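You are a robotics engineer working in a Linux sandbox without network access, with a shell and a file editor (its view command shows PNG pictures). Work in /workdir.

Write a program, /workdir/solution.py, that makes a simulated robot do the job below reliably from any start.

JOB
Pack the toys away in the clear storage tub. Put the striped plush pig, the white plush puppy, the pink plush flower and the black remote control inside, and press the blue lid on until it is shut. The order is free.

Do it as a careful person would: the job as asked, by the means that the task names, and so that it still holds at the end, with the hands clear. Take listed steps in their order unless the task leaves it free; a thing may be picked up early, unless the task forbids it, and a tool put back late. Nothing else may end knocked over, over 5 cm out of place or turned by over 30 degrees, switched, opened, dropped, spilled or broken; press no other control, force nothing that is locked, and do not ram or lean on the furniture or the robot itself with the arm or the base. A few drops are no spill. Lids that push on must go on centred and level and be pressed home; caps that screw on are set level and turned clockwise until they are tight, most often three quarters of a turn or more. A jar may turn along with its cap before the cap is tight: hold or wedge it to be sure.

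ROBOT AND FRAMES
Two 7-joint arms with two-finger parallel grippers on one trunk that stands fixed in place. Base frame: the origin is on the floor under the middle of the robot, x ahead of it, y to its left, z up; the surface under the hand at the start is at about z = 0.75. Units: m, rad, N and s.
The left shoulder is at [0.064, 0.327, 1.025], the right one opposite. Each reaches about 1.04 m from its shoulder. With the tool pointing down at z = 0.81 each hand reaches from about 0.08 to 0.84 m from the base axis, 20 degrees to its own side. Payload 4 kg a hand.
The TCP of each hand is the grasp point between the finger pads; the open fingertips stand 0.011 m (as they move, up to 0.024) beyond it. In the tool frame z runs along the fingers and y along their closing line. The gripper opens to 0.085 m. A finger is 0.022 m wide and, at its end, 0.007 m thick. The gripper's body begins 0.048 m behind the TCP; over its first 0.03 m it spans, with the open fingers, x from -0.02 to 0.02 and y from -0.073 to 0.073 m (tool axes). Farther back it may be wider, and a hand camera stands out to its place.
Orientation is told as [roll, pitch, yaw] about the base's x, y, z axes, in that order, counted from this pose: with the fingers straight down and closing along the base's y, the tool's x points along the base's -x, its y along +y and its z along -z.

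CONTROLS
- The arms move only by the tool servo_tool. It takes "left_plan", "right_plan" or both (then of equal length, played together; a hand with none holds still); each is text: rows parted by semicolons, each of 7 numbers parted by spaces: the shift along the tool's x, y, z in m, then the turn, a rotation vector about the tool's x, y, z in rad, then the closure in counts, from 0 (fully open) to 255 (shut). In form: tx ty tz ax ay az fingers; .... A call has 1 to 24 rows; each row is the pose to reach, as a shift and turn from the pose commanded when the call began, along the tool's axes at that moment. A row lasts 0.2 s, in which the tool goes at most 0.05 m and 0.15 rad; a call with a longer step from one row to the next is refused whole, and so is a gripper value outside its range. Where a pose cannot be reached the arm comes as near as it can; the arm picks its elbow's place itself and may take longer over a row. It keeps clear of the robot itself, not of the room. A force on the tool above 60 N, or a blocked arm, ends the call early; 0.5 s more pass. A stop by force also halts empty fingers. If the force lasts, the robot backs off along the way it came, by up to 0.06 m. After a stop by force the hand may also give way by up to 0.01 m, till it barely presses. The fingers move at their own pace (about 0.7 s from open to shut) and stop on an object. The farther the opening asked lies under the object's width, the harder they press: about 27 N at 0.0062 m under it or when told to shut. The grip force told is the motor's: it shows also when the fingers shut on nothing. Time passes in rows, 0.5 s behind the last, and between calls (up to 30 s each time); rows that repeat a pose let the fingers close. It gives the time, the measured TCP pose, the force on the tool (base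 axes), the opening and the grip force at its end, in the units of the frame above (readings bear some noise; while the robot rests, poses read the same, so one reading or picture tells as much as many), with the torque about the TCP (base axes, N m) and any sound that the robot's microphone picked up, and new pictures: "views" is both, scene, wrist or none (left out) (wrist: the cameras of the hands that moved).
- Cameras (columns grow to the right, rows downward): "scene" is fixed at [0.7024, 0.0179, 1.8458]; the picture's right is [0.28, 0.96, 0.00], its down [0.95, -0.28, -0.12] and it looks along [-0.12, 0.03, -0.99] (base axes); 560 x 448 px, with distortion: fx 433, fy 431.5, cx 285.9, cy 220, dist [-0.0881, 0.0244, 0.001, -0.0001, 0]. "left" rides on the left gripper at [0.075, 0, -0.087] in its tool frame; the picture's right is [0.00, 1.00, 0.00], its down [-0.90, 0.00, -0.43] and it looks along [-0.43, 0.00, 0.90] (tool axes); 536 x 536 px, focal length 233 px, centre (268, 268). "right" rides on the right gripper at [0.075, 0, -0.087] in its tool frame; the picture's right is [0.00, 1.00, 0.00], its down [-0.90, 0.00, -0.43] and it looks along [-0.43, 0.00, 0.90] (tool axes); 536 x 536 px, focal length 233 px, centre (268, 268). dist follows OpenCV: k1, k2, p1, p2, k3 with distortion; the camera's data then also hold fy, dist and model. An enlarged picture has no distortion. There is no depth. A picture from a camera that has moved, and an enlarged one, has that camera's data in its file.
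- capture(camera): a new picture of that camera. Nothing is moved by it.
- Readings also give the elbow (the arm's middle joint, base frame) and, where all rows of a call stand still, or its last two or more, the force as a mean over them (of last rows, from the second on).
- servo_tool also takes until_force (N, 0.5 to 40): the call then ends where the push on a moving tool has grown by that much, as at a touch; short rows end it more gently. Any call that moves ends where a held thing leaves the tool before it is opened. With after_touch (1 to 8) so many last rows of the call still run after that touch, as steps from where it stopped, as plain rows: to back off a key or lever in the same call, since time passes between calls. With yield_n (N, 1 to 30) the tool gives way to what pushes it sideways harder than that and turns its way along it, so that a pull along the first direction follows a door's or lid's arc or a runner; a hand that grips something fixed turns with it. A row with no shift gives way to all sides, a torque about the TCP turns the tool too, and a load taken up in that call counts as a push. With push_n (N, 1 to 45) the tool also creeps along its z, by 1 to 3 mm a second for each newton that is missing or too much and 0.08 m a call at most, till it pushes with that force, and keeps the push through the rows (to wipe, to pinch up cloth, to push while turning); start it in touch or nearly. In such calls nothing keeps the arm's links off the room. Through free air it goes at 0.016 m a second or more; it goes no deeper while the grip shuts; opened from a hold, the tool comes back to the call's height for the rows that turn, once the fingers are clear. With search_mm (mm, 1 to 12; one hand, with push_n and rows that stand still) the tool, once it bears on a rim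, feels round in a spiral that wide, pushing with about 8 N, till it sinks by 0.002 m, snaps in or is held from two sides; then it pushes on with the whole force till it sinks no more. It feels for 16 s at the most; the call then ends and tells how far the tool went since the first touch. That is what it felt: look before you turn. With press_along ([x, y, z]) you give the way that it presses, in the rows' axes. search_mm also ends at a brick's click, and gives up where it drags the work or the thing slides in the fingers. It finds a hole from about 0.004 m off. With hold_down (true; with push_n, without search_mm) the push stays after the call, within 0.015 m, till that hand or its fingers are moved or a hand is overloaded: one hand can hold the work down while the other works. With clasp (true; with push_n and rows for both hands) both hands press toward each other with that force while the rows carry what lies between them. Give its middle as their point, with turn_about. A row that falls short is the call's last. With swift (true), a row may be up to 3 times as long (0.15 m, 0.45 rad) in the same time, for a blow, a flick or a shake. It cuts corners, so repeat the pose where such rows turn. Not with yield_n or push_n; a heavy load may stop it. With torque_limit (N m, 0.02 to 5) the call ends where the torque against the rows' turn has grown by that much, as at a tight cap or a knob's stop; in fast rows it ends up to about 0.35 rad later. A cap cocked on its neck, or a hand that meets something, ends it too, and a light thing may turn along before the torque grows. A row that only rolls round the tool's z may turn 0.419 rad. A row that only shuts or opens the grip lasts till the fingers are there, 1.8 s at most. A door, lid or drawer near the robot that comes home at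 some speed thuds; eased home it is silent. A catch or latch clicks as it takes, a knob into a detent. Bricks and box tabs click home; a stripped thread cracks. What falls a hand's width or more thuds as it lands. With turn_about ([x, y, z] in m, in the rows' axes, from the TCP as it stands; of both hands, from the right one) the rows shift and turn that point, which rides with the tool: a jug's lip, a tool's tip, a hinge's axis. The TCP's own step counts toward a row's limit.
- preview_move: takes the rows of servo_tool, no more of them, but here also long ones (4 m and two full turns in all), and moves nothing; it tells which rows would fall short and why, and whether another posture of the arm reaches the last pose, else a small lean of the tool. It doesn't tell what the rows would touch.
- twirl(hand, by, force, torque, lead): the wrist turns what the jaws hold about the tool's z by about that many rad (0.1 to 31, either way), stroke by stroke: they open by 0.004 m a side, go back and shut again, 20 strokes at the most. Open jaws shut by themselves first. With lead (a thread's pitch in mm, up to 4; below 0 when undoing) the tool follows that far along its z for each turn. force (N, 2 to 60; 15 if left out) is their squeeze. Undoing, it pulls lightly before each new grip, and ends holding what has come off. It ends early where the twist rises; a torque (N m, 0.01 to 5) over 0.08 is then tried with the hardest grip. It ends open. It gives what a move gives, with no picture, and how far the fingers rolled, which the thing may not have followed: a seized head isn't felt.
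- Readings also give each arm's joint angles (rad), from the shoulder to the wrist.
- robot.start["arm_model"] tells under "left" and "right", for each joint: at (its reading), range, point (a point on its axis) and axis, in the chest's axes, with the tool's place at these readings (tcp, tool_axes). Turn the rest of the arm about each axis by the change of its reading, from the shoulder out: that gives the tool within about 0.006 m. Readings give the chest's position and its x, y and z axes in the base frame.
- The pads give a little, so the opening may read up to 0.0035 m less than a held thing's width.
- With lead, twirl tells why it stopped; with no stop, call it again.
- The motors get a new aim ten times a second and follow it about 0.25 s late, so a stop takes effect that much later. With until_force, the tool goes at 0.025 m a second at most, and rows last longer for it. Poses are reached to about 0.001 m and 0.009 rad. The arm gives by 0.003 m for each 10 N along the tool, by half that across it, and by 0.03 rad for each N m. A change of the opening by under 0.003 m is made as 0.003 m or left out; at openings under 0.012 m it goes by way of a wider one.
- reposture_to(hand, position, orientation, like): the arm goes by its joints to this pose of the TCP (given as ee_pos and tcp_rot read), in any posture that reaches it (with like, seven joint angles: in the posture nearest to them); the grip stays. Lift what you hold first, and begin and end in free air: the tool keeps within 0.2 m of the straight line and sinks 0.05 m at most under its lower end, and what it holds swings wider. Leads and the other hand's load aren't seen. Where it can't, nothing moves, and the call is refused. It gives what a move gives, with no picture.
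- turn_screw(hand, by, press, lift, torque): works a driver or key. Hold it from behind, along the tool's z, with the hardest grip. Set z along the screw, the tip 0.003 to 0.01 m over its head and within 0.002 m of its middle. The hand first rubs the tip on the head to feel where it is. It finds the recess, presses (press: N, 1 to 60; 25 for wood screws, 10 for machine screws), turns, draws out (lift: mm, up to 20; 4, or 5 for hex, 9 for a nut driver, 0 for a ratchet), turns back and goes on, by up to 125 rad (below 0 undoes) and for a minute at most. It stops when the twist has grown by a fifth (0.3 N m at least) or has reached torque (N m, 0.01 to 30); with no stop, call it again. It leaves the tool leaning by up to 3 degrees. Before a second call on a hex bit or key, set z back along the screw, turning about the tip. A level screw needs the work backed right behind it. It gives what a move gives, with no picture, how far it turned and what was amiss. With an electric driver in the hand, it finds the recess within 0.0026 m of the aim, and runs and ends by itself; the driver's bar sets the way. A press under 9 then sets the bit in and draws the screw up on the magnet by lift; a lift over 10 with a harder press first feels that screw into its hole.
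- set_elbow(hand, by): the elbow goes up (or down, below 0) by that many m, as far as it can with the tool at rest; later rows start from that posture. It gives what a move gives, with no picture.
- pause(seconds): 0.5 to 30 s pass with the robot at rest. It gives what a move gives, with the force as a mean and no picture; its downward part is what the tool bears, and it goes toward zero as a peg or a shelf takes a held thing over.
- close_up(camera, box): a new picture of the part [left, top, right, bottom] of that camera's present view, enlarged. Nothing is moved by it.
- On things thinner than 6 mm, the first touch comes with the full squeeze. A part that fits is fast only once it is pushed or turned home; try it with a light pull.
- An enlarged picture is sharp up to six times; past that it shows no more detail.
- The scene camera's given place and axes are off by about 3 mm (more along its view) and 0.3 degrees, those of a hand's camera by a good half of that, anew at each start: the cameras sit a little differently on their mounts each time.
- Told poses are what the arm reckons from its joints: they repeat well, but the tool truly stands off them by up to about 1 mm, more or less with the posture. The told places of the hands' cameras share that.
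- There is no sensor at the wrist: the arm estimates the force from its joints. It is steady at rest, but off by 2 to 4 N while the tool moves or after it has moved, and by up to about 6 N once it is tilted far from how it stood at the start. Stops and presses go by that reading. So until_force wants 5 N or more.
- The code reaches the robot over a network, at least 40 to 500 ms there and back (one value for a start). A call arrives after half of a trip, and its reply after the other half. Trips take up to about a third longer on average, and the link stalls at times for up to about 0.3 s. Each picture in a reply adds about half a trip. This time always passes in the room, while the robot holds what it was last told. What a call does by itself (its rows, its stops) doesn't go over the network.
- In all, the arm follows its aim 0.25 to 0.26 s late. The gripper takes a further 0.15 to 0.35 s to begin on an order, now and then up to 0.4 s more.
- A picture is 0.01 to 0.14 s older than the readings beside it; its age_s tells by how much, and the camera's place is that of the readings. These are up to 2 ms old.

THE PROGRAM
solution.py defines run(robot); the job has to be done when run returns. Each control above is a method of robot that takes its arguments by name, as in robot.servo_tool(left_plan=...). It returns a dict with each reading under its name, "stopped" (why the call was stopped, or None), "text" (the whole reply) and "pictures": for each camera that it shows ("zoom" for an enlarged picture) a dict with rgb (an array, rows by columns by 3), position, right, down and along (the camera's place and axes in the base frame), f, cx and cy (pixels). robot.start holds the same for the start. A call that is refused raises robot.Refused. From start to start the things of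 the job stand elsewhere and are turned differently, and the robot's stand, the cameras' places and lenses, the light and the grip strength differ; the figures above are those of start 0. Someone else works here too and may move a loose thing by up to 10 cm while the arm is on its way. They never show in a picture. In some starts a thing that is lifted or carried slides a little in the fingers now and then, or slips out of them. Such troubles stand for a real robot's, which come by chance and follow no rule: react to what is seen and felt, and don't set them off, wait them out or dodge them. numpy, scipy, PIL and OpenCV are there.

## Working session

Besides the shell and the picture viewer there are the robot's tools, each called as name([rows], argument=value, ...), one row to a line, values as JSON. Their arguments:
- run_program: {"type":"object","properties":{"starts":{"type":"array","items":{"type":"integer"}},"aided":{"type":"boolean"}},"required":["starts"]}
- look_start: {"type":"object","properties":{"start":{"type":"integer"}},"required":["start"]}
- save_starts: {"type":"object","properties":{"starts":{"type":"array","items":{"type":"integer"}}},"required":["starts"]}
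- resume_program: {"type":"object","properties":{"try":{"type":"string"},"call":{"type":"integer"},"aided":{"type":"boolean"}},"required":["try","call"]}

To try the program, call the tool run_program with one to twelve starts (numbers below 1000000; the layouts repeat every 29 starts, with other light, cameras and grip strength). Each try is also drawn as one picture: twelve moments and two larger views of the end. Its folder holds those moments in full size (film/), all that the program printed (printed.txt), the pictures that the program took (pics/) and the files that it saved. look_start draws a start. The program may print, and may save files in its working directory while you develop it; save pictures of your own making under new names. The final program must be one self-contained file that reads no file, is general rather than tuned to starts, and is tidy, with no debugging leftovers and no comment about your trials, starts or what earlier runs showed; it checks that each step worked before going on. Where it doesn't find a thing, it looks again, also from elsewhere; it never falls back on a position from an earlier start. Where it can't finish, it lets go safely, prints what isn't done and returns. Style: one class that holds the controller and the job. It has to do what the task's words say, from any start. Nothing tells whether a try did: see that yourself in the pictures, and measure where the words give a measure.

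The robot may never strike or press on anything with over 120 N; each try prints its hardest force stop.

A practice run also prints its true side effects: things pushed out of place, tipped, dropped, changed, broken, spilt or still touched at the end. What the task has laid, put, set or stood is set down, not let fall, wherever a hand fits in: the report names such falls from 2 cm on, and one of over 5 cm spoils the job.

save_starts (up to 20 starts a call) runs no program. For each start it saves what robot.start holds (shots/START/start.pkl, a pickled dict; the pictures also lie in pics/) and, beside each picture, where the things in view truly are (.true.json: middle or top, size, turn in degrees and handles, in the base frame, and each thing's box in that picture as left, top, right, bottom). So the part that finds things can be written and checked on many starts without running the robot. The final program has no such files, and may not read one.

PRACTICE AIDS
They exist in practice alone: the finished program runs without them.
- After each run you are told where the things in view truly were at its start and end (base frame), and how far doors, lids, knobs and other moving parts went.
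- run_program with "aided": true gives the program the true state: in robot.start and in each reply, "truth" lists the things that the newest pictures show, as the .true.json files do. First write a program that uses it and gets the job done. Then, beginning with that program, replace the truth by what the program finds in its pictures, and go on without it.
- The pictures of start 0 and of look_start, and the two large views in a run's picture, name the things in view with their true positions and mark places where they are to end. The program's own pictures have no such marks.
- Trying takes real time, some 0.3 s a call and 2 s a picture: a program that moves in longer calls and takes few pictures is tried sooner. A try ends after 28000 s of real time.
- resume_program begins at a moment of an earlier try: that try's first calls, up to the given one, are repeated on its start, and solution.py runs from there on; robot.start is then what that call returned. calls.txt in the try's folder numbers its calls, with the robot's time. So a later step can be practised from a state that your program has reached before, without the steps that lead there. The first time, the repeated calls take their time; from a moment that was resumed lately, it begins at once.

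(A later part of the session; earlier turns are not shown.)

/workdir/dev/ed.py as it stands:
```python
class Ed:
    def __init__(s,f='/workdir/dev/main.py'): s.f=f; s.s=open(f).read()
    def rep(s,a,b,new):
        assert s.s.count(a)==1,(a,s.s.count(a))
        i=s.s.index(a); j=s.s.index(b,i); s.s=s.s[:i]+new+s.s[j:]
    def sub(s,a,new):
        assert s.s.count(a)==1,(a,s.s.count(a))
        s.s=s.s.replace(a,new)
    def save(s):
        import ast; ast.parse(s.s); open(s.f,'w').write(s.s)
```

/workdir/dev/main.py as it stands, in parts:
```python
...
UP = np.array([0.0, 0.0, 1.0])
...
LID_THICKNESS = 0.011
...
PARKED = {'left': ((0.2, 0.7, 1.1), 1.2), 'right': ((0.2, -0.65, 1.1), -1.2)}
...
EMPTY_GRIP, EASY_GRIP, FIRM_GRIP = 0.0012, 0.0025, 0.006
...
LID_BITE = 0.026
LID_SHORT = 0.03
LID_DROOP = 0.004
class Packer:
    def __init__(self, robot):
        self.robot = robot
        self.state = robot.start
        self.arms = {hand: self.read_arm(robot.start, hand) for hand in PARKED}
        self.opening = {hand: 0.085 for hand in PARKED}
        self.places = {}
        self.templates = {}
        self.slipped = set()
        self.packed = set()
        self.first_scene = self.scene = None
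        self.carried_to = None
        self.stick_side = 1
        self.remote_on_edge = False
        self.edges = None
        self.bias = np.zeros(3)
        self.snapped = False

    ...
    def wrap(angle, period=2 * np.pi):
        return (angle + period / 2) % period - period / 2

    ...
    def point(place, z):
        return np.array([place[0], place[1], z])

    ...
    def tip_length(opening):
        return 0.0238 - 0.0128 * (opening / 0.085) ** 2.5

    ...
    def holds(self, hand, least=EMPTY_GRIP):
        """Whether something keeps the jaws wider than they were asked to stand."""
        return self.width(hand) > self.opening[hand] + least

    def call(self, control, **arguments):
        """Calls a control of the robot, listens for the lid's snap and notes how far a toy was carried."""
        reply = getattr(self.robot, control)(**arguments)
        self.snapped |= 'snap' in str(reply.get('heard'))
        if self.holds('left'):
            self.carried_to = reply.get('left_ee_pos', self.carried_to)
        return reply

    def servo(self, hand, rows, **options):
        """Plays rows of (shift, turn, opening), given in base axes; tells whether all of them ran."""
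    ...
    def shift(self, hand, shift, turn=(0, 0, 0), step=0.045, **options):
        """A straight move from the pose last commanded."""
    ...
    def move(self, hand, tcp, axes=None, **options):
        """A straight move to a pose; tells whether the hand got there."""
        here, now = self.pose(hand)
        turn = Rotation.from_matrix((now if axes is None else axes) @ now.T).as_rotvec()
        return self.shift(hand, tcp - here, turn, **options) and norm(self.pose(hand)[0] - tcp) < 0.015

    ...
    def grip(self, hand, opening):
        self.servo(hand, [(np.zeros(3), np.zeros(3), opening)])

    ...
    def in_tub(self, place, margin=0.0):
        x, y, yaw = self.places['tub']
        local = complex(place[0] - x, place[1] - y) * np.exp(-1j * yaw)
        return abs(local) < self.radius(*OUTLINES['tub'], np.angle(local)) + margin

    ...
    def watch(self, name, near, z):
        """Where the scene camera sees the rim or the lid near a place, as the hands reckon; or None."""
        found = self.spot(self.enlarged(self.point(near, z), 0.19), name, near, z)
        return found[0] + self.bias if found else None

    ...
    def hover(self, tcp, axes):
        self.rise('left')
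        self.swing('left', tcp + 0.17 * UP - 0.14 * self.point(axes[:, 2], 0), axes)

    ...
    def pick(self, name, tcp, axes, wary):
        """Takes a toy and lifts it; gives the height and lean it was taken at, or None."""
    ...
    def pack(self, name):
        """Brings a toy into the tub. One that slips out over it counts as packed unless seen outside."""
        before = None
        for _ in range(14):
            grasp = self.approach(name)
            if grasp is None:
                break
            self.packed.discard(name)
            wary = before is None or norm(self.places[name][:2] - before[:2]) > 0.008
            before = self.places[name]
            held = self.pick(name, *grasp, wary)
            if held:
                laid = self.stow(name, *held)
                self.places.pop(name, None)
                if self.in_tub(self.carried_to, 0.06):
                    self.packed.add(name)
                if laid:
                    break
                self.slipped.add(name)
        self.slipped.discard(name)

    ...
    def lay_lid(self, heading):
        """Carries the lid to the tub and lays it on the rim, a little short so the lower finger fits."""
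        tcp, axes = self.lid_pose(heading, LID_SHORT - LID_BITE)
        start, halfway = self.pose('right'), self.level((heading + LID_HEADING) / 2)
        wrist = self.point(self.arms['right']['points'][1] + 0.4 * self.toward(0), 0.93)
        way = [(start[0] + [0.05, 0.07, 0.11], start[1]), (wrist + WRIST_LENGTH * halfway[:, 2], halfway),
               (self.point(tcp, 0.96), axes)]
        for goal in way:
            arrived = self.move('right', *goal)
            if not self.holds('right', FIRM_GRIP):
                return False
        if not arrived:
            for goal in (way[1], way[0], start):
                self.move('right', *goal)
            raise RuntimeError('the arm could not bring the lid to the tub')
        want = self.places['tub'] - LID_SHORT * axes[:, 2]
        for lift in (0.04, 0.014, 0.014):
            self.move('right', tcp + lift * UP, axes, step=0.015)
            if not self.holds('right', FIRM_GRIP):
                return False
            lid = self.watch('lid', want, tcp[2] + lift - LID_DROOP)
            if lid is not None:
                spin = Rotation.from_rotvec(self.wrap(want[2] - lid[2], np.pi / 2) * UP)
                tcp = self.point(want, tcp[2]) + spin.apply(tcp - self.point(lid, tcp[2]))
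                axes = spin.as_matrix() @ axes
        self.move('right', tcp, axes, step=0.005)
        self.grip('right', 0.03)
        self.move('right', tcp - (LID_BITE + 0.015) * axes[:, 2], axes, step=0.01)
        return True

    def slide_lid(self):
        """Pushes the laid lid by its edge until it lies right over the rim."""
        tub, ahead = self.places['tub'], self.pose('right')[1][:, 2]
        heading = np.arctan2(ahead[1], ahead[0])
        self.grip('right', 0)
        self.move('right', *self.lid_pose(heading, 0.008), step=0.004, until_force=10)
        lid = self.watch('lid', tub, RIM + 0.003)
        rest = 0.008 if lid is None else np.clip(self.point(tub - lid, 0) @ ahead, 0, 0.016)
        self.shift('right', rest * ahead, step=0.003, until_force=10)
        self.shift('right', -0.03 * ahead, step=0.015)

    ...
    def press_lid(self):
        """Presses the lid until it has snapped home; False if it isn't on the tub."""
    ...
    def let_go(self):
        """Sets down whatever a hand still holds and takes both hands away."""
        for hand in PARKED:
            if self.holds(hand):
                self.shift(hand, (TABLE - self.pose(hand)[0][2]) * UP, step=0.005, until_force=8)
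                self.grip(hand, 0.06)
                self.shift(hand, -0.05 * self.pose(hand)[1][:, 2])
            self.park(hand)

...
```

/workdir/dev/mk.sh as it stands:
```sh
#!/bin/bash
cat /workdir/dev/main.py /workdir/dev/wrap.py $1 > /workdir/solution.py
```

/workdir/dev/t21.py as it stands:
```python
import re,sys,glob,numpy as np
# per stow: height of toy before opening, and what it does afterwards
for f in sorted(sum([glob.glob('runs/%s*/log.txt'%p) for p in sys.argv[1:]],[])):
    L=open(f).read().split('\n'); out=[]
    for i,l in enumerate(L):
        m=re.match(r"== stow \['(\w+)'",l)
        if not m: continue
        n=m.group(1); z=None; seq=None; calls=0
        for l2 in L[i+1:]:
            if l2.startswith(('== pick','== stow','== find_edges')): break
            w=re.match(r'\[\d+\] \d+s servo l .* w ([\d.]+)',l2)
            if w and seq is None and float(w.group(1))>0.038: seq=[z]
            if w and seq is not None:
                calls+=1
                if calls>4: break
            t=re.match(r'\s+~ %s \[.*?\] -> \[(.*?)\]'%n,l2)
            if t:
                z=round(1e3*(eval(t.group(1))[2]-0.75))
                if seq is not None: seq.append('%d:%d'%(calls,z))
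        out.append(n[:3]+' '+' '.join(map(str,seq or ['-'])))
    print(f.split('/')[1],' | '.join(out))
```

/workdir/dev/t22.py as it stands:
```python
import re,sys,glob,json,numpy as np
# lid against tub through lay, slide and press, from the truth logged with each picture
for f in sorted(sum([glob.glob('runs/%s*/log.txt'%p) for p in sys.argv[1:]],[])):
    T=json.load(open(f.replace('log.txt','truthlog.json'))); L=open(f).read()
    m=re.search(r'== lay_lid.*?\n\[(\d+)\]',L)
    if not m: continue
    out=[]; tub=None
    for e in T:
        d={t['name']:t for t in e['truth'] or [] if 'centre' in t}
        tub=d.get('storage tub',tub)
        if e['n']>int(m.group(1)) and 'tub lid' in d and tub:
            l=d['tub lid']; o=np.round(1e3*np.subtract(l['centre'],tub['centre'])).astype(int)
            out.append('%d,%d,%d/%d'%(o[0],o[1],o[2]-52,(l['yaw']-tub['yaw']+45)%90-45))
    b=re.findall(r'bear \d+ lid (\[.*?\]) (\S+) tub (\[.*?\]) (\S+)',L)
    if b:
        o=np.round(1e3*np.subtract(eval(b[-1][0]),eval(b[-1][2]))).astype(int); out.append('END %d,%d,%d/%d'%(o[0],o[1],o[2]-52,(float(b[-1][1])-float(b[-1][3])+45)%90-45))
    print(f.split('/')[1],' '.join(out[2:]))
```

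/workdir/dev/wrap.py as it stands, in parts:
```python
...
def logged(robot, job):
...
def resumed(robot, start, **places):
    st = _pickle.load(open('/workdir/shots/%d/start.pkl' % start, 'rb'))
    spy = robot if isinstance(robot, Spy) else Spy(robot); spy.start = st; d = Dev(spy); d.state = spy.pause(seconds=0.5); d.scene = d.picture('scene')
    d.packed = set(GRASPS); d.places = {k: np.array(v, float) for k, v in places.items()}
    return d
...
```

```bash
cd /workdir && cat > dev/e1.py <<'EOF'
from ed import Ed
e=Ed()
e.rep("        want = self.places['tub'] - LID_SHORT","    def slide_lid(self","""        want, deeper = self.places['tub'] - LID_SHORT * axes[:, 2], 0.0
        for lift in (0.04, 0.014, 0.014):
            self.move('right', tcp + lift * UP, axes, step=0.015)
            if not self.holds('right', FIRM_GRIP):
                return False
            lid = self.watch('lid', want, tcp[2] + lift - LID_DROOP)
            if lid is not None:
                spin = Rotation.from_rotvec(self.wrap(want[2] - lid[2], np.pi / 2) * UP)
                tcp = self.point(want, tcp[2]) + spin.apply(tcp - self.point(lid, tcp[2]))
                axes, deeper = spin.as_matrix() @ axes, 0.0
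                # A lid that has slid deeper into the fingers is laid as much shorter.
                while self.in_tub(tcp + self.tip_length(LID_THICKNESS) * axes[:, 2], 0.006):
                    tcp, deeper = tcp - 0.001 * axes[:, 2], deeper + 0.001
        self.move('right', tcp, axes, step=0.005)
        for back in (LID_BITE + deeper + 0.015, 0.02, 0.02):
            self.grip('right', 0.03)
            self.shift('right', -back * axes[:, 2], step=0.01)
            self.grip('right', 0)
            if not self.holds('right', FIRM_GRIP):
                return True
        raise RuntimeError('the lid clings to the fingers')

""")
e.sub("""        heading = np.arctan2(ahead[1], ahead[0])
        self.grip('right', 0)
""","""        heading = np.arctan2(ahead[1], ahead[0])
""")
e.sub("""        self.carried_to = None
""","""        self.last_grasp = self.carried_to = None
""")
e.sub("""            held = self.pick(name, *grasp, wary)
""","""            self.last_grasp = grasp
            held = self.pick(name, *grasp, wary)
""")
e.sub("""        for hand in PARKED:
            if self.holds(hand):
""","""        if self.holds('left'):
            self.hover(*self.last_grasp)
        for hand in PARKED:
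            if self.holds(hand):
""")
e.save()
EOF
cd dev && python3 e1.py && cd .. && cat > dev/r9.py <<'EOF'

def run(robot):
    def job(spy):
        d = resumed(spy, 66, tub=(0.6984, 0.3712, 0.45)); d.opening['right'] = 0; d.first_scene = d.scene
        if d.lay_lid(0.4438): d.slide_lid()
        print(d.press_lid()); d.let_go()
    logged(robot, job)
EOF
dev/mk.sh /workdir/dev/r9.py; sed -n 162,167p runs/073_start66/calls.txt; ls shots/66
```

```text
162 375.1 s servo_tool
163 376.5 s servo_tool
164 376.8 s close_up
165 378.7 s servo_tool
166 381.5 s servo_tool
167 385.2 s servo_tool
pics
start.pkl
```

resume_program(try="073_start66", call=164, aided=true)

```text
start 66: the program ran to its end; ended at 443 s after 32 calls; force stops 0; side effects: none; picture: runs/074_start66/film.png
truly, at the start (base frame, m): remote control middle [0.469, 0.166, 0.761], turned 34.0 degrees; storage tub top [0.698, 0.371, 0.753], turned -154.0 degrees; striped plush pig middle [0.5, -0.154, 0.776]; storage tub middle [0.698, 0.371, 0.802], turned -154.0 degrees; plush puppy middle [0.84, 0.031, 0.768]; plush flower middle [0.692, -0.099, 0.768]; drive stick middle [0.503, 0.194, 0.787], turned to -0.0 degrees (shut 0.0, open 25.0); light button middle [0.449, 0.13, 0.764], slid to -0.0 (shut 0.0, open 0.003); artificial plant middle [0.683, 0.034, 0.781], turned -129.0 degrees
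truly, at the end (base frame, m): remote control middle [0.713, 0.327, 0.764], turned 23.0 degrees; storage tub top [0.698, 0.371, 0.753], turned -154.0 degrees; striped plush pig middle [0.696, 0.317, 0.802]; storage tub middle [0.698, 0.371, 0.802], turned -154.0 degrees; plush puppy middle [0.716, 0.391, 0.799]; plush flower middle [0.684, 0.398, 0.77]
truly, parts that move: drive stick turns from 0 (shut) to 25 (open) degrees: -0 at the start, -0.2 to 0.1 on the way, -0.2 at the end; light button slides from 0 (shut) to 3 (open) mm: -0 at the start, -0 to -0 on the way, -0 at the end; front wheels turns from 0 (shut) to 360 (open) degrees: 6 at the start, 6 to 6 on the way, 6 at the end; rear wheels turns from 0 (shut) to 360 (open) degrees: 0 at the start, 0 to 0 on the way, 0 at the end; test button slides from 0 (shut) to 3 (open) mm: -0 at the start, -0 to -0 on the way, -0 at the end; clear pencil case lid turns from 0 (shut) to 115 (open) degrees: -0 at the start, -0 to -0 on the way, -0 at the end; blue pencil case lid turns from 0 (shut) to 115 (open) degrees: -0 at the start, -0 to -0 on the way, -0 at the end; green box lid turns from 0 (shut) to 115 (open) degrees: -0 at the start, -0 to -0 on the way, -0 at the end
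picks 0 surveys 0 stowlooks 0 drags 0 pushes 0 presses 1 takes 0 stick 0 refused 0 lost 0 short 0 | True
```

```bash
cd /workdir && grep -v "cand \|trace \|close_up\|capture\|~ \(pig\|puppy\|flower\|remote\)" runs/074_start66/log.txt | cut -c1-150 | sed 's/ \[[-0-9. ]*\] e1\...//' | head -50
```

```text
[1] pause {'seconds': 0.5} 
== lay_lid [0.4438]
[3] 380s servo r [0.4666, -0.466, 0.8962] w 0.0102 F [0.2, -2.4, -1.2] 
    ~ lid [0.48, -0.446, 0.783] -> [0.529, -0.377, 0.879] yaw -125.0 tilt 10 top None
[4] 384s servo r [0.6932, -0.131, 0.9299] w 0.0099 F [0.1, -1.9, 1.1] 
    ~ lid [0.529, -0.377, 0.879] -> [0.771, -0.064, 0.917] yaw -139.0 tilt 8 top None
[5] 387s servo r [0.5679, 0.311, 0.9594] w 0.0093 F [1.2, -2.8, -1.8] 
    ~ lid [0.771, -0.064, 0.917] -> [0.657, 0.35, 0.951] yaw -155.0 tilt 5 top None
[6] 390s servo r [0.5704, 0.3105, 0.895] w 0.0093 F [1.2, -3.1, -0.5] 
    ~ lid [0.657, 0.35, 0.951] -> [0.66, 0.349, 0.887] yaw -155.0 tilt 5 top None
    watch lid [0.6617 0.3456 0.4183] err mm [ 1.7 -3.4] -1.0 deg z 0.887 tilt 5 tub [0.6984 0.3712 0.45  ]
[8] 391s servo r [0.5696, 0.3132, 0.8697] w 0.0093 F [2.3, -4.2, 1.5] 
    ~ lid [0.66, 0.349, 0.887] -> [0.658, 0.355, 0.864] yaw -153.0 tilt 3 top None
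    watch lid [0.66   0.3526 0.4578] err mm [ 2.  -2.4] -0.8 deg z 0.864 tilt 3 tub [0.6984 0.3712 0.45  ]
[10] 393s servo r [0.5686, 0.3147, 0.8669] w 0.0093 F [2.9, -3.1, 0.7] 
    watch lid [0.6592 0.3536 0.4554] err mm [ 2.2 -2.4] 0.1 deg z 0.863 tilt 3 tub [0.6984 0.3712 0.45  ]
[12] 395s servo r [0.5688, 0.3147, 0.8592] w 0.0096 F [0.3, -3.7, 6.3] 
    ~ lid [0.658, 0.355, 0.864] -> [0.657, 0.356, 0.86] yaw -153.0 tilt 0 top None
[13] 397s servo r [0.5692, 0.3152, 0.859] w 0.0307 F [0.8, -2.2, 0.4] 
[14] 399s servo r [0.5205, 0.2907, 0.8565] w 0.0307 F [1.2, -2.5, -0.1] 
[15] 401s servo r [0.5205, 0.2908, 0.8562] w 0.0 F [1.1, -2.2, 0.0] 
   -> True
== slide_lid []
[16] 404s servo r [0.567, 0.3044, 0.8565] w 0.0 F [-0.5, -2.7, 2.3] 
    ~ lid [0.657, 0.356, 0.86] -> [0.688, 0.369, 0.862] yaw -152.0 tilt 4 top None
    watch lid [0.6929 0.368  0.4871] err mm [ 4.9 -1. ] -0.1 deg z 0.862 tilt 4 tub [0.6984 0.3712 0.45  ]
[18] 406s servo r [0.5734, 0.3078, 0.8578] w 0.0 F [-0.7, -3.4, 5.2] 
    ~ lid [0.688, 0.369, 0.862] -> [0.695, 0.372, 0.857] yaw -152.0 tilt 2 top None
[19] 407s servo r [0.5459, 0.2933, 0.8545] w 0.0 F [2.0, -0.3, -0.6] ['heard: snap']
== press_lid []
[20] 409s servo r [0.5454, 0.2933, 0.9702] w 0.0 F [-0.4, -0.6, 0.1] 
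[21] 420s repos r [0.2001, -0.65, 1.0999] w 0.0 F [-0.2, 0.3, -2.8] 
    watch lid [0.6964 0.3695 0.494 ] err mm [ 3.4 -2.5] 0.3 deg z 0.854 tilt 0 tub [0.6984 0.3712 0.45  ]
[23] 424s repos l [0.5394, 0.3608, 0.9901] w 0.0 F [-1.9, 0.7, 1.3] 
[24] 426s servo l [0.696, 0.3685, 0.9121] w 0.0851 F [-2.5, 0.1, 0.5]  
[25] 428s servo l [0.695, 0.3699, 0.8871] w 0.0851 F [-2.7, 0.1, 1.2]  
[26] 431s servo l [0.6945, 0.3696, 0.8718] w 0.0851 F [-2.4, -0.6, 2.6]  ['stopped in row 9 (left hand): TOUCH']
[27] 433s servo l [0.6956, 0.3697, 0.8716] w 0.0858 F [-5.3, -0.4, 14.4]  
    bear 15 lid [0.694, 0.372, 0.854] -152.0 tub [0.697, 0.371, 0.802] -154.0
[28] 434s servo l [0.6957, 0.3697, 0.8716] w 0.0858 F [-8.6, -0.5, 22.3]  
    bear 22 lid [0.694, 0.372, 0.854] -152.0 tub [0.697, 0.371, 0.802] -154.0
[29] 436s servo l [0.6961, 0.3699, 0.8714] w 0.0858 F [-11.2, -0.6, 28.7]  
    bear 28 lid [0.694, 0.372, 0.854] -152.0 tub [0.698, 0.371, 0.802] -154.0
[30] 437s servo l [0.6956, 0.3695, 0.9109] w 0.0851 F [-1.0, 0.4, 0.3]  
True
[31] 438s servo l [0.6952, 0.3697, 0.9701] w 0.0851 F [-0.7, -0.3, 0.3]  
[32] 442s repos l [0.1996, 0.6997, 1.1006] w 0.0851 F [-0.5, 0.4, 0.1] 
```

```bash
cd /workdir && cp dev/main.py dev/main_v7.py && cat > dev/r8.py <<'EOF'

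class Chaos(Dev):
    rng = None
    def spot(s, picture, name, near=None, z=None, strict=False):
        if s.rng is None: s.rng = np.random.default_rng(1 + int(s.robot.start['pictures']['scene']['rgb'].sum()))
        r = super().spot(picture, name, near, z, strict)
        if s.rng.random() < 0.15: print('    BLIND', name); return []
        return r
def run(robot):
    logged(robot, lambda spy: Chaos(spy).run())
EOF
dev/mk.sh /workdir/dev/r8.py; grep -h "laid " runs/073_start{14,70}/log.txt
```

```text
    laid [0.6789 0.4546 1.4675] err mm [-2.1 -1.4] 0.1 deg z 0.854 tilt 0
    laid [0.6375 0.4301 0.253 ] err mm [0.5 1.1] 0.5 deg z 0.854 tilt 0
```

run_program(starts=[7,17,30,38,40,45,60,67], aided=true)

```text
start 7: the program ran to its end; ended at 384 s after 172 calls; force stops 0; side effects: none; picture: runs/075_start7/film.png
truly, at the start (base frame, m): remote control middle [0.336, 0.385, 0.761], turned -87.0 degrees; storage tub top [0.589, 0.372, 0.753], turned 28.0 degrees; striped plush pig middle [0.4, -0.104, 0.776]; storage tub middle [0.589, 0.372, 0.802], turned 28.0 degrees; plush puppy middle [0.74, 0.081, 0.768]; plush flower middle [0.592, -0.049, 0.768]; artificial plant middle [0.583, 0.084, 0.781], turned -129.0 degrees; drive stick middle [0.342, 0.341, 0.787], turned to -0.0 degrees (shut 0.0, open 25.0)
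truly, at the end (base frame, m): remote control middle [0.613, 0.334, 0.764], turned 24.0 degrees; striped plush pig middle [0.593, 0.321, 0.802]; storage tub middle [0.591, 0.374, 0.802], turned 28.0 degrees; plush puppy middle [0.598, 0.393, 0.799]; plush flower middle [0.571, 0.398, 0.77]
truly, parts that move: drive stick turns from 0 (shut) to 25 (open) degrees: -0 at the start, -0.2 to 0.1 on the way, 0 at the end; light button slides from 0 (shut) to 3 (open) mm: -0 at the start, -0 to -0 on the way, -0 at the end; front wheels turns from 0 (shut) to 360 (open) degrees: 6 at the start, 6 to 6 on the way, 6 at the end; rear wheels turns from 0 (shut) to 360 (open) degrees: 0 at the start, 0 to 0 on the way, 0 at the end; clear pencil case lid turns from 0 (shut) to 115 (open) degrees: -0 at the start, -0 to -0 on the way, -0 at the end; blue pencil case lid turns from 0 (shut) to 115 (open) degrees: -0 at the start, -0 to -0 on the way, -0 at the end; pink box lid turns from 0 (shut) to 115 (open) degrees: -0 at the start, -0 to -0 on the way, -0 at the end
picks 6 surveys 4 stowlooks 5 drags 1 pushes 1 presses 1 takes 1 stick 0 refused 0 lost 1 short 0 | The toys are in the tub and the lid is shut.

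start 17: the program ran to its end; ended at 353 s after 142 calls; force stops 0; side effects: none; picture: runs/075_start17/film.png
truly, at the start (base frame, m): remote control middle [0.322, -0.014, 0.761], turned 114.0 degrees; storage tub top [0.685, 0.509, 0.753], turned 148.0 degrees; striped plush pig middle [0.45, -0.104, 0.776]; storage tub middle [0.685, 0.509, 0.802], turned 148.0 degrees; plush puppy middle [0.79, 0.081, 0.768]; plush flower middle [0.642, -0.049, 0.768]; drive stick middle [0.3, 0.024, 0.787], turned to -0.0 degrees (shut 0.0, open 25.0); light button middle [0.354, -0.039, 0.764], slid to -0.0 (shut 0.0, open 0.003); artificial plant middle [0.633, 0.084, 0.781], turned -129.0 degrees
truly, at the end (base frame, m): remote control middle [0.725, 0.482, 0.764], turned -127.0 degrees; striped plush pig middle [0.733, 0.517, 0.802]; storage tub middle [0.69, 0.51, 0.802], turned 147.0 degrees; plush puppy middle [0.68, 0.529, 0.808]; plush flower middle [0.661, 0.523, 0.77]
truly, parts that move: drive stick turns from 0 (shut) to 25 (open) degrees: -0 at the start, -0.1 to 0.1 on the way, 0 at the end; light button slides from 0 (shut) to 3 (open) mm: -0 at the start, -0 to -0 on the way, -0 at the end; front wheels turns from 0 (shut) to 360 (open) degrees: 6 at the start, 6 to 6 on the way, 6 at the end; test button slides from 0 (shut) to 3 (open) mm: -0 at the start, -0 to -0 on the way, -0 at the end; rear wheels turns from 0 (shut) to 360 (open) degrees: 0 at the start, 0 to 0 on the way, 0 at the end; tester spring slides from 0 (shut) to 3 (open) mm: -0 at the start, -0 to -0 on the way, -0 at the end; green box lid turns from 0 (shut) to 115 (open) degrees: -0 at the start, -0 to -0 on the way, -0 at the end; car power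 switch slides from 0 (shut) to 6 (open) mm: 0 at the start, 0 to 0 on the way, 0 at the end
picks 4 surveys 2 stowlooks 5 drags 1 pushes 1 presses 1 takes 1 stick 0 refused 0 lost 0 short 0 | The toys are in the tub and the lid is shut.

start 30: the program ran to its end; ended at 318 s after 152 calls; force stops 0; side effects: none; picture: runs/075_start30/film.png
truly, at the start (base frame, m): remote control middle [0.48, 0.247, 0.761], turned 73.0 degrees; storage tub top [0.728, 0.341, 0.753], turned 175.0 degrees; striped plush pig middle [0.45, -0.104, 0.776]; storage tub middle [0.728, 0.341, 0.802], turned 175.0 degrees; plush puppy middle [0.79, 0.081, 0.768]; plush flower middle [0.642, -0.049, 0.768]; drive stick middle [0.489, 0.29, 0.787], turned to -0.0 degrees (shut 0.0, open 25.0); artificial plant middle [0.633, 0.084, 0.781], turned -129.0 degrees
truly, at the end (base frame, m): remote control middle [0.721, 0.298, 0.764], turned -8.0 degrees; striped plush pig middle [0.7, 0.295, 0.802]; storage tub middle [0.727, 0.341, 0.802], turned 176.0 degrees; plush puppy middle [0.744, 0.357, 0.801]; plush flower middle [0.727, 0.367, 0.77]
truly, parts that move: drive stick turns from 0 (shut) to 25 (open) degrees: -0 at the start, -0.1 to 0.1 on the way, -0 at the end; light button slides from 0 (shut) to 3 (open) mm: -0 at the start, -0 to -0 on the way, -0 at the end; front wheels turns from 0 (shut) to 360 (open) degrees: 6 at the start, 6 to 6 on the way, 6 at the end; rear wheels turns from 0 (shut) to 360 (open) degrees: 0 at the start, 0 to 0 on the way, 0 at the end; clear pencil case lid turns from 0 (shut) to 115 (open) degrees: -0 at the start, -0 to -0 on the way, -0 at the end; blue pencil case lid turns from 0 (shut) to 115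 (open) degrees: -0 at the start, -0 to -0 on the way, -0 at the end; car power switch slides from 0 (shut) to 6 (open) mm: 0 at the start, 0 to 0 on the way, 0 at the end; pink box lid turns from 0 (shut) to 115 (open) degrees: -0 at the start, -0 to -0 on the way, -0 at the end
picks 5 surveys 3 stowlooks 5 drags 1 pushes 1 presses 1 takes 1 stick 0 refused 0 lost 0 short 0 | The toys are in the tub and the lid is shut.

start 38: the program ran to its end; ended at 320 s after 149 calls; force stops 0; side effects: none; picture: runs/075_start38/film.png
truly, at the start (base frame, m): remote control middle [0.324, 0.026, 0.761], turned 112.0 degrees; storage tub top [0.756, 0.496, 0.753], turned 5.0 degrees; striped plush pig middle [0.5, -0.054, 0.776]; storage tub middle [0.756, 0.496, 0.802], turned 5.0 degrees; plush puppy middle [0.84, 0.131, 0.768]; plush flower middle [0.692, 0.001, 0.768]; light button middle [0.355, -0.001, 0.764], slid to -0.0 (shut 0.0, open 0.003); drive stick middle [0.304, 0.065, 0.787], turned to -0.0 degrees (shut 0.0, open 25.0); artificial plant middle [0.683, 0.134, 0.781], turned -129.0 degrees
truly, at the end (base frame, m): remote control middle [0.762, 0.45, 0.764], turned -177.0 degrees; striped plush pig middle [0.795, 0.461, 0.802]; storage tub middle [0.756, 0.495, 0.802], turned 5.0 degrees; plush puppy middle [0.768, 0.513, 0.809]; plush flower middle [0.75, 0.521, 0.77]
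truly, parts that move: light button slides from 0 (shut) to 3 (open) mm: -0 at the start, -0 to -0 on the way, -0 at the end; drive stick turns from 0 (shut) to 25 (open) degrees: -0 at the start, -0 to -0 on the way, -0 at the end; front wheels turns from 0 (shut) to 360 (open) degrees: 6 at the start, 6 to 6 on the way, 6 at the end; rear wheels turns from 0 (shut) to 360 (open) degrees: 0 at the start, 0 to 0 on the way, 0 at the end; test button slides from 0 (shut) to 3 (open) mm: -0 at the start, -0 to -0 on the way, -0 at the end; clear pencil case lid turns from 0 (shut) to 115 (open) degrees: -0 at the start, -0 to -0 on the way, -0 at the end; blue pencil case lid turns from 0 (shut) to 115 (open) degrees: -0 at the start, -0 to -0 on the way, -0 at the end; green box lid turns from 0 (shut) to 115 (open) degrees: -0 at the start, -0 to -0 on the way, -0 at the end
picks 4 surveys 3 stowlooks 5 drags 1 pushes 1 presses 1 takes 1 stick 0 refused 0 lost 0 short 0 | The toys are in the tub and the lid is shut.

start 40: the program ran to its end; ended at 300 s after 154 calls; force stops 0; side effects: none; picture: runs/075_start40/film.png
truly, at the start (base frame, m): remote control middle [0.37, 0.127, 0.761], turned 104.0 degrees; storage tub top [0.61, 0.368, 0.753], turned 82.0 degrees; striped plush pig middle [0.4, -0.054, 0.776]; storage tub middle [0.61, 0.368, 0.802], turned 82.0 degrees; plush puppy middle [0.74, 0.131, 0.768]; plush flower middle [0.592, 0.001, 0.768]; drive stick middle [0.355, 0.169, 0.787], turned to -0.0 degrees (shut 0.0, open 25.0)
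truly, at the end (base frame, m): remote control middle [0.601, 0.322, 0.764], turned 167.0 degrees; striped plush pig middle [0.649, 0.341, 0.798]; storage tub middle [0.611, 0.368, 0.802], turned 82.0 degrees; plush puppy middle [0.632, 0.385, 0.812]; plush flower middle [0.613, 0.395, 0.77]
truly, parts that move: drive stick turns from 0 (shut) to 25 (open) degrees: -0 at the start, -0 to 0.1 on the way, -0 at the end; light button slides from 0 (shut) to 3 (open) mm: -0 at the start, -0 to -0 on the way, -0 at the end; front wheels turns from 0 (shut) to 360 (open) degrees: 6 at the start, 6 to 6 on the way, 6 at the end; rear wheels turns from 0 (shut) to 360 (open) degrees: 0 at the start, 0 to 0 on the way, 0 at the end; clear pencil case lid turns from 0 (shut) to 115 (open) degrees: -0 at the start, -0 to -0 on the way, -0 at the end; blue pencil case lid turns from 0 (shut) to 115 (open) degrees: -0 at the start, -0 to -0 on the way, -0 at the end; pink box lid turns from 0 (shut) to 115 (open) degrees: -0 at the start, -0 to -0 on the way, -0 at the end
picks 6 surveys 2 stowlooks 5 drags 1 pushes 1 presses 1 takes 1 stick 0 refused 0 lost 0 short 0 | The toys are in the tub and the lid is shut.

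start 45: the program ran to its end; ended at 305 s after 146 calls; force stops 0; side effects: none; picture: runs/075_start45/film.png
truly, at the start (base frame, m): remote control middle [0.505, 0.324, 0.761], turned 5.0 degrees; storage tub top [0.702, 0.309, 0.753], turned -172.0 degrees; striped plush pig middle [0.45, -0.154, 0.776]; storage tub middle [0.702, 0.309, 0.802], turned -172.0 degrees; plush puppy middle [0.79, 0.031, 0.768]; plush flower middle [0.642, -0.099, 0.768]; light button middle [0.471, 0.303, 0.764], slid to -0.0 (shut 0.0, open 0.003); artificial plant middle [0.633, 0.034, 0.781], turned -129.0 degrees; drive stick middle [0.549, 0.331, 0.787], turned to -0.0 degrees (shut 0.0, open 25.0)
truly, at the end (base frame, m): remote control middle [0.708, 0.261, 0.764], turned 4.0 degrees; striped plush pig middle [0.684, 0.258, 0.802]; storage tub middle [0.704, 0.309, 0.802], turned -171.0 degrees; plush puppy middle [0.72, 0.324, 0.8]; plush flower middle [0.698, 0.331, 0.77]
truly, parts that move: light button slides from 0 (shut) to 3 (open) mm: -0 at the start, -0 to -0 on the way, -0 at the end; drive stick turns from 0 (shut) to 25 (open) degrees: -0 at the start, -0 to 0.1 on the way, 0 at the end; front wheels turns from 0 (shut) to 360 (open) degrees: 6 at the start, 6 to 6 on the way, 6 at the end; rear wheels turns from 0 (shut) to 360 (open) degrees: 0 at the start, 0 to 0 on the way, 0 at the end; clear pencil case lid turns from 0 (shut) to 115 (open) degrees: -0 at the start, -0 to -0 on the way, -0 at the end; blue pencil case lid turns from 0 (shut) to 115 (open) degrees: -0 at the start, -0 to -0 on the way, -0 at the end; car power switch slides from 0 (shut) to 6 (open) mm: 0 at the start, 0 to 0 on the way, 0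 at the end; test button slides from 0 (shut) to 3 (open) mm: -0 at the start, -0 to -0 on the way, -0 at the end
picks 4 surveys 3 stowlooks 5 drags 1 pushes 1 presses 1 takes 1 stick 0 refused 0 lost 0 short 0 | The toys are in the tub and the lid is shut.

start 60: the program ran to its end; ended at 498 s after 214 calls; force stops 0; side effects: none; picture: runs/075_start60/film.png
truly, at the start (base frame, m): remote control middle [0.396, 0.365, 0.761], turned -2.0 degrees; storage tub top [0.612, 0.297, 0.753], turned 93.0 degrees; striped plush pig middle [0.45, -0.104, 0.776]; storage tub middle [0.612, 0.297, 0.802], turned 93.0 degrees; plush puppy middle [0.79, 0.081, 0.768]; plush flower middle [0.642, -0.049, 0.768]; drive stick middle [0.44, 0.367, 0.787], turned to -0.0 degrees (shut 0.0, open 25.0); artificial plant middle [0.633, 0.084, 0.781], turned -129.0 degrees
truly, at the end (base frame, m): remote control middle [0.624, 0.267, 0.778], turned -21.0 degrees; striped plush pig middle [0.591, 0.235, 0.778]; storage tub middle [0.613, 0.297, 0.802], turned 93.0 degrees; plush puppy middle [0.639, 0.313, 0.798]; plush flower middle [0.61, 0.336, 0.77]
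truly, parts that move: drive stick turns from 0 (shut) to 25 (open) degrees: -0 at the start, -0.3 to 1.8 on the way, 1.4 at the end; light button slides from 0 (shut) to 3 (open) mm: -0 at the start, -0 to -0 on the way, -0 at the end; clear pencil case lid turns from 0 (shut) to 115 (open) degrees: -0 at the start, -0 to -0 on the way, -0 at the end; blue pencil case lid turns from 0 (shut) to 115 (open) degrees: -0 at the start, -0 to -0 on the way, -0 at the end; front wheels turns from 0 (shut) to 360 (open) degrees: 6 at the start, 6 to 6 on the way, 6 at the end; rear wheels turns from 0 (shut) to 360 (open) degrees: 0 at the start, 0 to 0 on the way, 0 at the end; pink box lid turns from 0 (shut) to 115 (open) degrees: -0 at the start, -0 to -0 on the way, -0 at the end
picks 6 surveys 6 stowlooks 8 drags 1 pushes 1 presses 1 takes 1 stick 0 refused 0 lost 1 short 0 | The toys are in the tub and the lid is shut.

start 67: the program ran to its end; ended at 318 s after 159 calls; force stops 0; side effects: none; picture: runs/075_start67/film.png
truly, at the start (base frame, m): remote control middle [0.324, 0.026, 0.761], turned 112.0 degrees; storage tub top [0.756, 0.496, 0.753], turned 5.0 degrees; striped plush pig middle [0.5, -0.054, 0.776]; storage tub middle [0.756, 0.496, 0.802], turned 5.0 degrees; plush puppy middle [0.84, 0.131, 0.768]; plush flower middle [0.692, 0.001, 0.768]; light button middle [0.355, -0.001, 0.764], slid to -0.0 (shut 0.0, open 0.003); drive stick middle [0.304, 0.065, 0.787], turned to -0.0 degrees (shut 0.0, open 25.0); artificial plant middle [0.683, 0.134, 0.781], turned -129.0 degrees
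truly, at the end (base frame, m): remote control middle [0.77, 0.447, 0.764], turned -173.0 degrees; striped plush pig middle [0.791, 0.459, 0.802]; storage tub middle [0.756, 0.495, 0.802], turned 6.0 degrees; plush puppy middle [0.771, 0.508, 0.81]; plush flower middle [0.747, 0.525, 0.77]
truly, parts that move: light button slides from 0 (shut) to 3 (open) mm: -0 at the start, -0 to -0 on the way, -0 at the end; drive stick turns from 0 (shut) to 25 (open) degrees: -0 at the start, -0.1 to 0.1 on the way, 0 at the end; front wheels turns from 0 (shut) to 360 (open) degrees: 6 at the start, 6 to 6 on the way, 6 at the end; rear wheels turns from 0 (shut) to 360 (open) degrees: 0 at the start, 0 to 0 on the way, 0 at the end; test button slides from 0 (shut) to 3 (open) mm: -0 at the start, -0 to -0 on the way, -0 at the end; clear pencil case lid turns from 0 (shut) to 115 (open) degrees: -0 at the start, -0 to -0 on the way, -0 at the end; blue pencil case lid turns from 0 (shut) to 115 (open) degrees: -0 at the start, -0 to -0 on the way, -0 at the end; green box lid turns from 0 (shut) to 115 (open) degrees: -0 at the start, -0 to -0 on the way, -0 at the end
picks 5 surveys 2 stowlooks 5 drags 1 pushes 1 presses 1 takes 1 stick 0 refused 0 lost 0 short 0 | The toys are in the tub and the lid is shut.
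```

```bash
cd /workdir && cp dev/main.py solution.py && python3 dev/t22.py 075 | tail -9; python3 dev/t21.py 075 | tail -6
```

```text
075_start17 -16,-27,10/0 -7,-8,3/0 END -3,0,0/0
075_start30 -29,-5,11/2 -5,-1,3/3 END 0,0,2/2
075_start38 -18,-24,8/1 -5,-9,4/-1 END 0,0,2/-2
075_start40 -20,-26,12/1 -6,-8,4/1 END -1,-2,0/0
075_start45 -27,-7,9/1 -3,-3,0/1 END 4,-2,0/1
075_start60 -15,-31,9/0 -4,-7,4/1 END 0,0,0/1
075_start67 -19,-27,9/1 -7,-11,4/-2 END 0,0,2/-3
075_start7 -25,-14,9/0 -5,-2,3/-1 END -3,-1,0/-1
075_start38 rem 17 | flo 41 1:21 | pig 55 1:52 | pup 64 1:59
075_start40 rem 17 | flo 37 1:21 | pig 55 1:52 2:50 | pup 67 1:62
075_start45 rem 17 | flo 36 1:21 | pig 55 1:52 | pup 57 1:52
075_start60 rem None | flo 40 1:21 | pig 54 1:29 | pup 58 1:52 2:50 | rem 45 1:51 2:28
075_start67 rem 17 | flo 39 1:21 | pig 55 2:52 | pup 60 1:59
075_start7 rem None | rem 17 | flo 35 1:21 | pig 55 1:53 | pup 57 1:51
```

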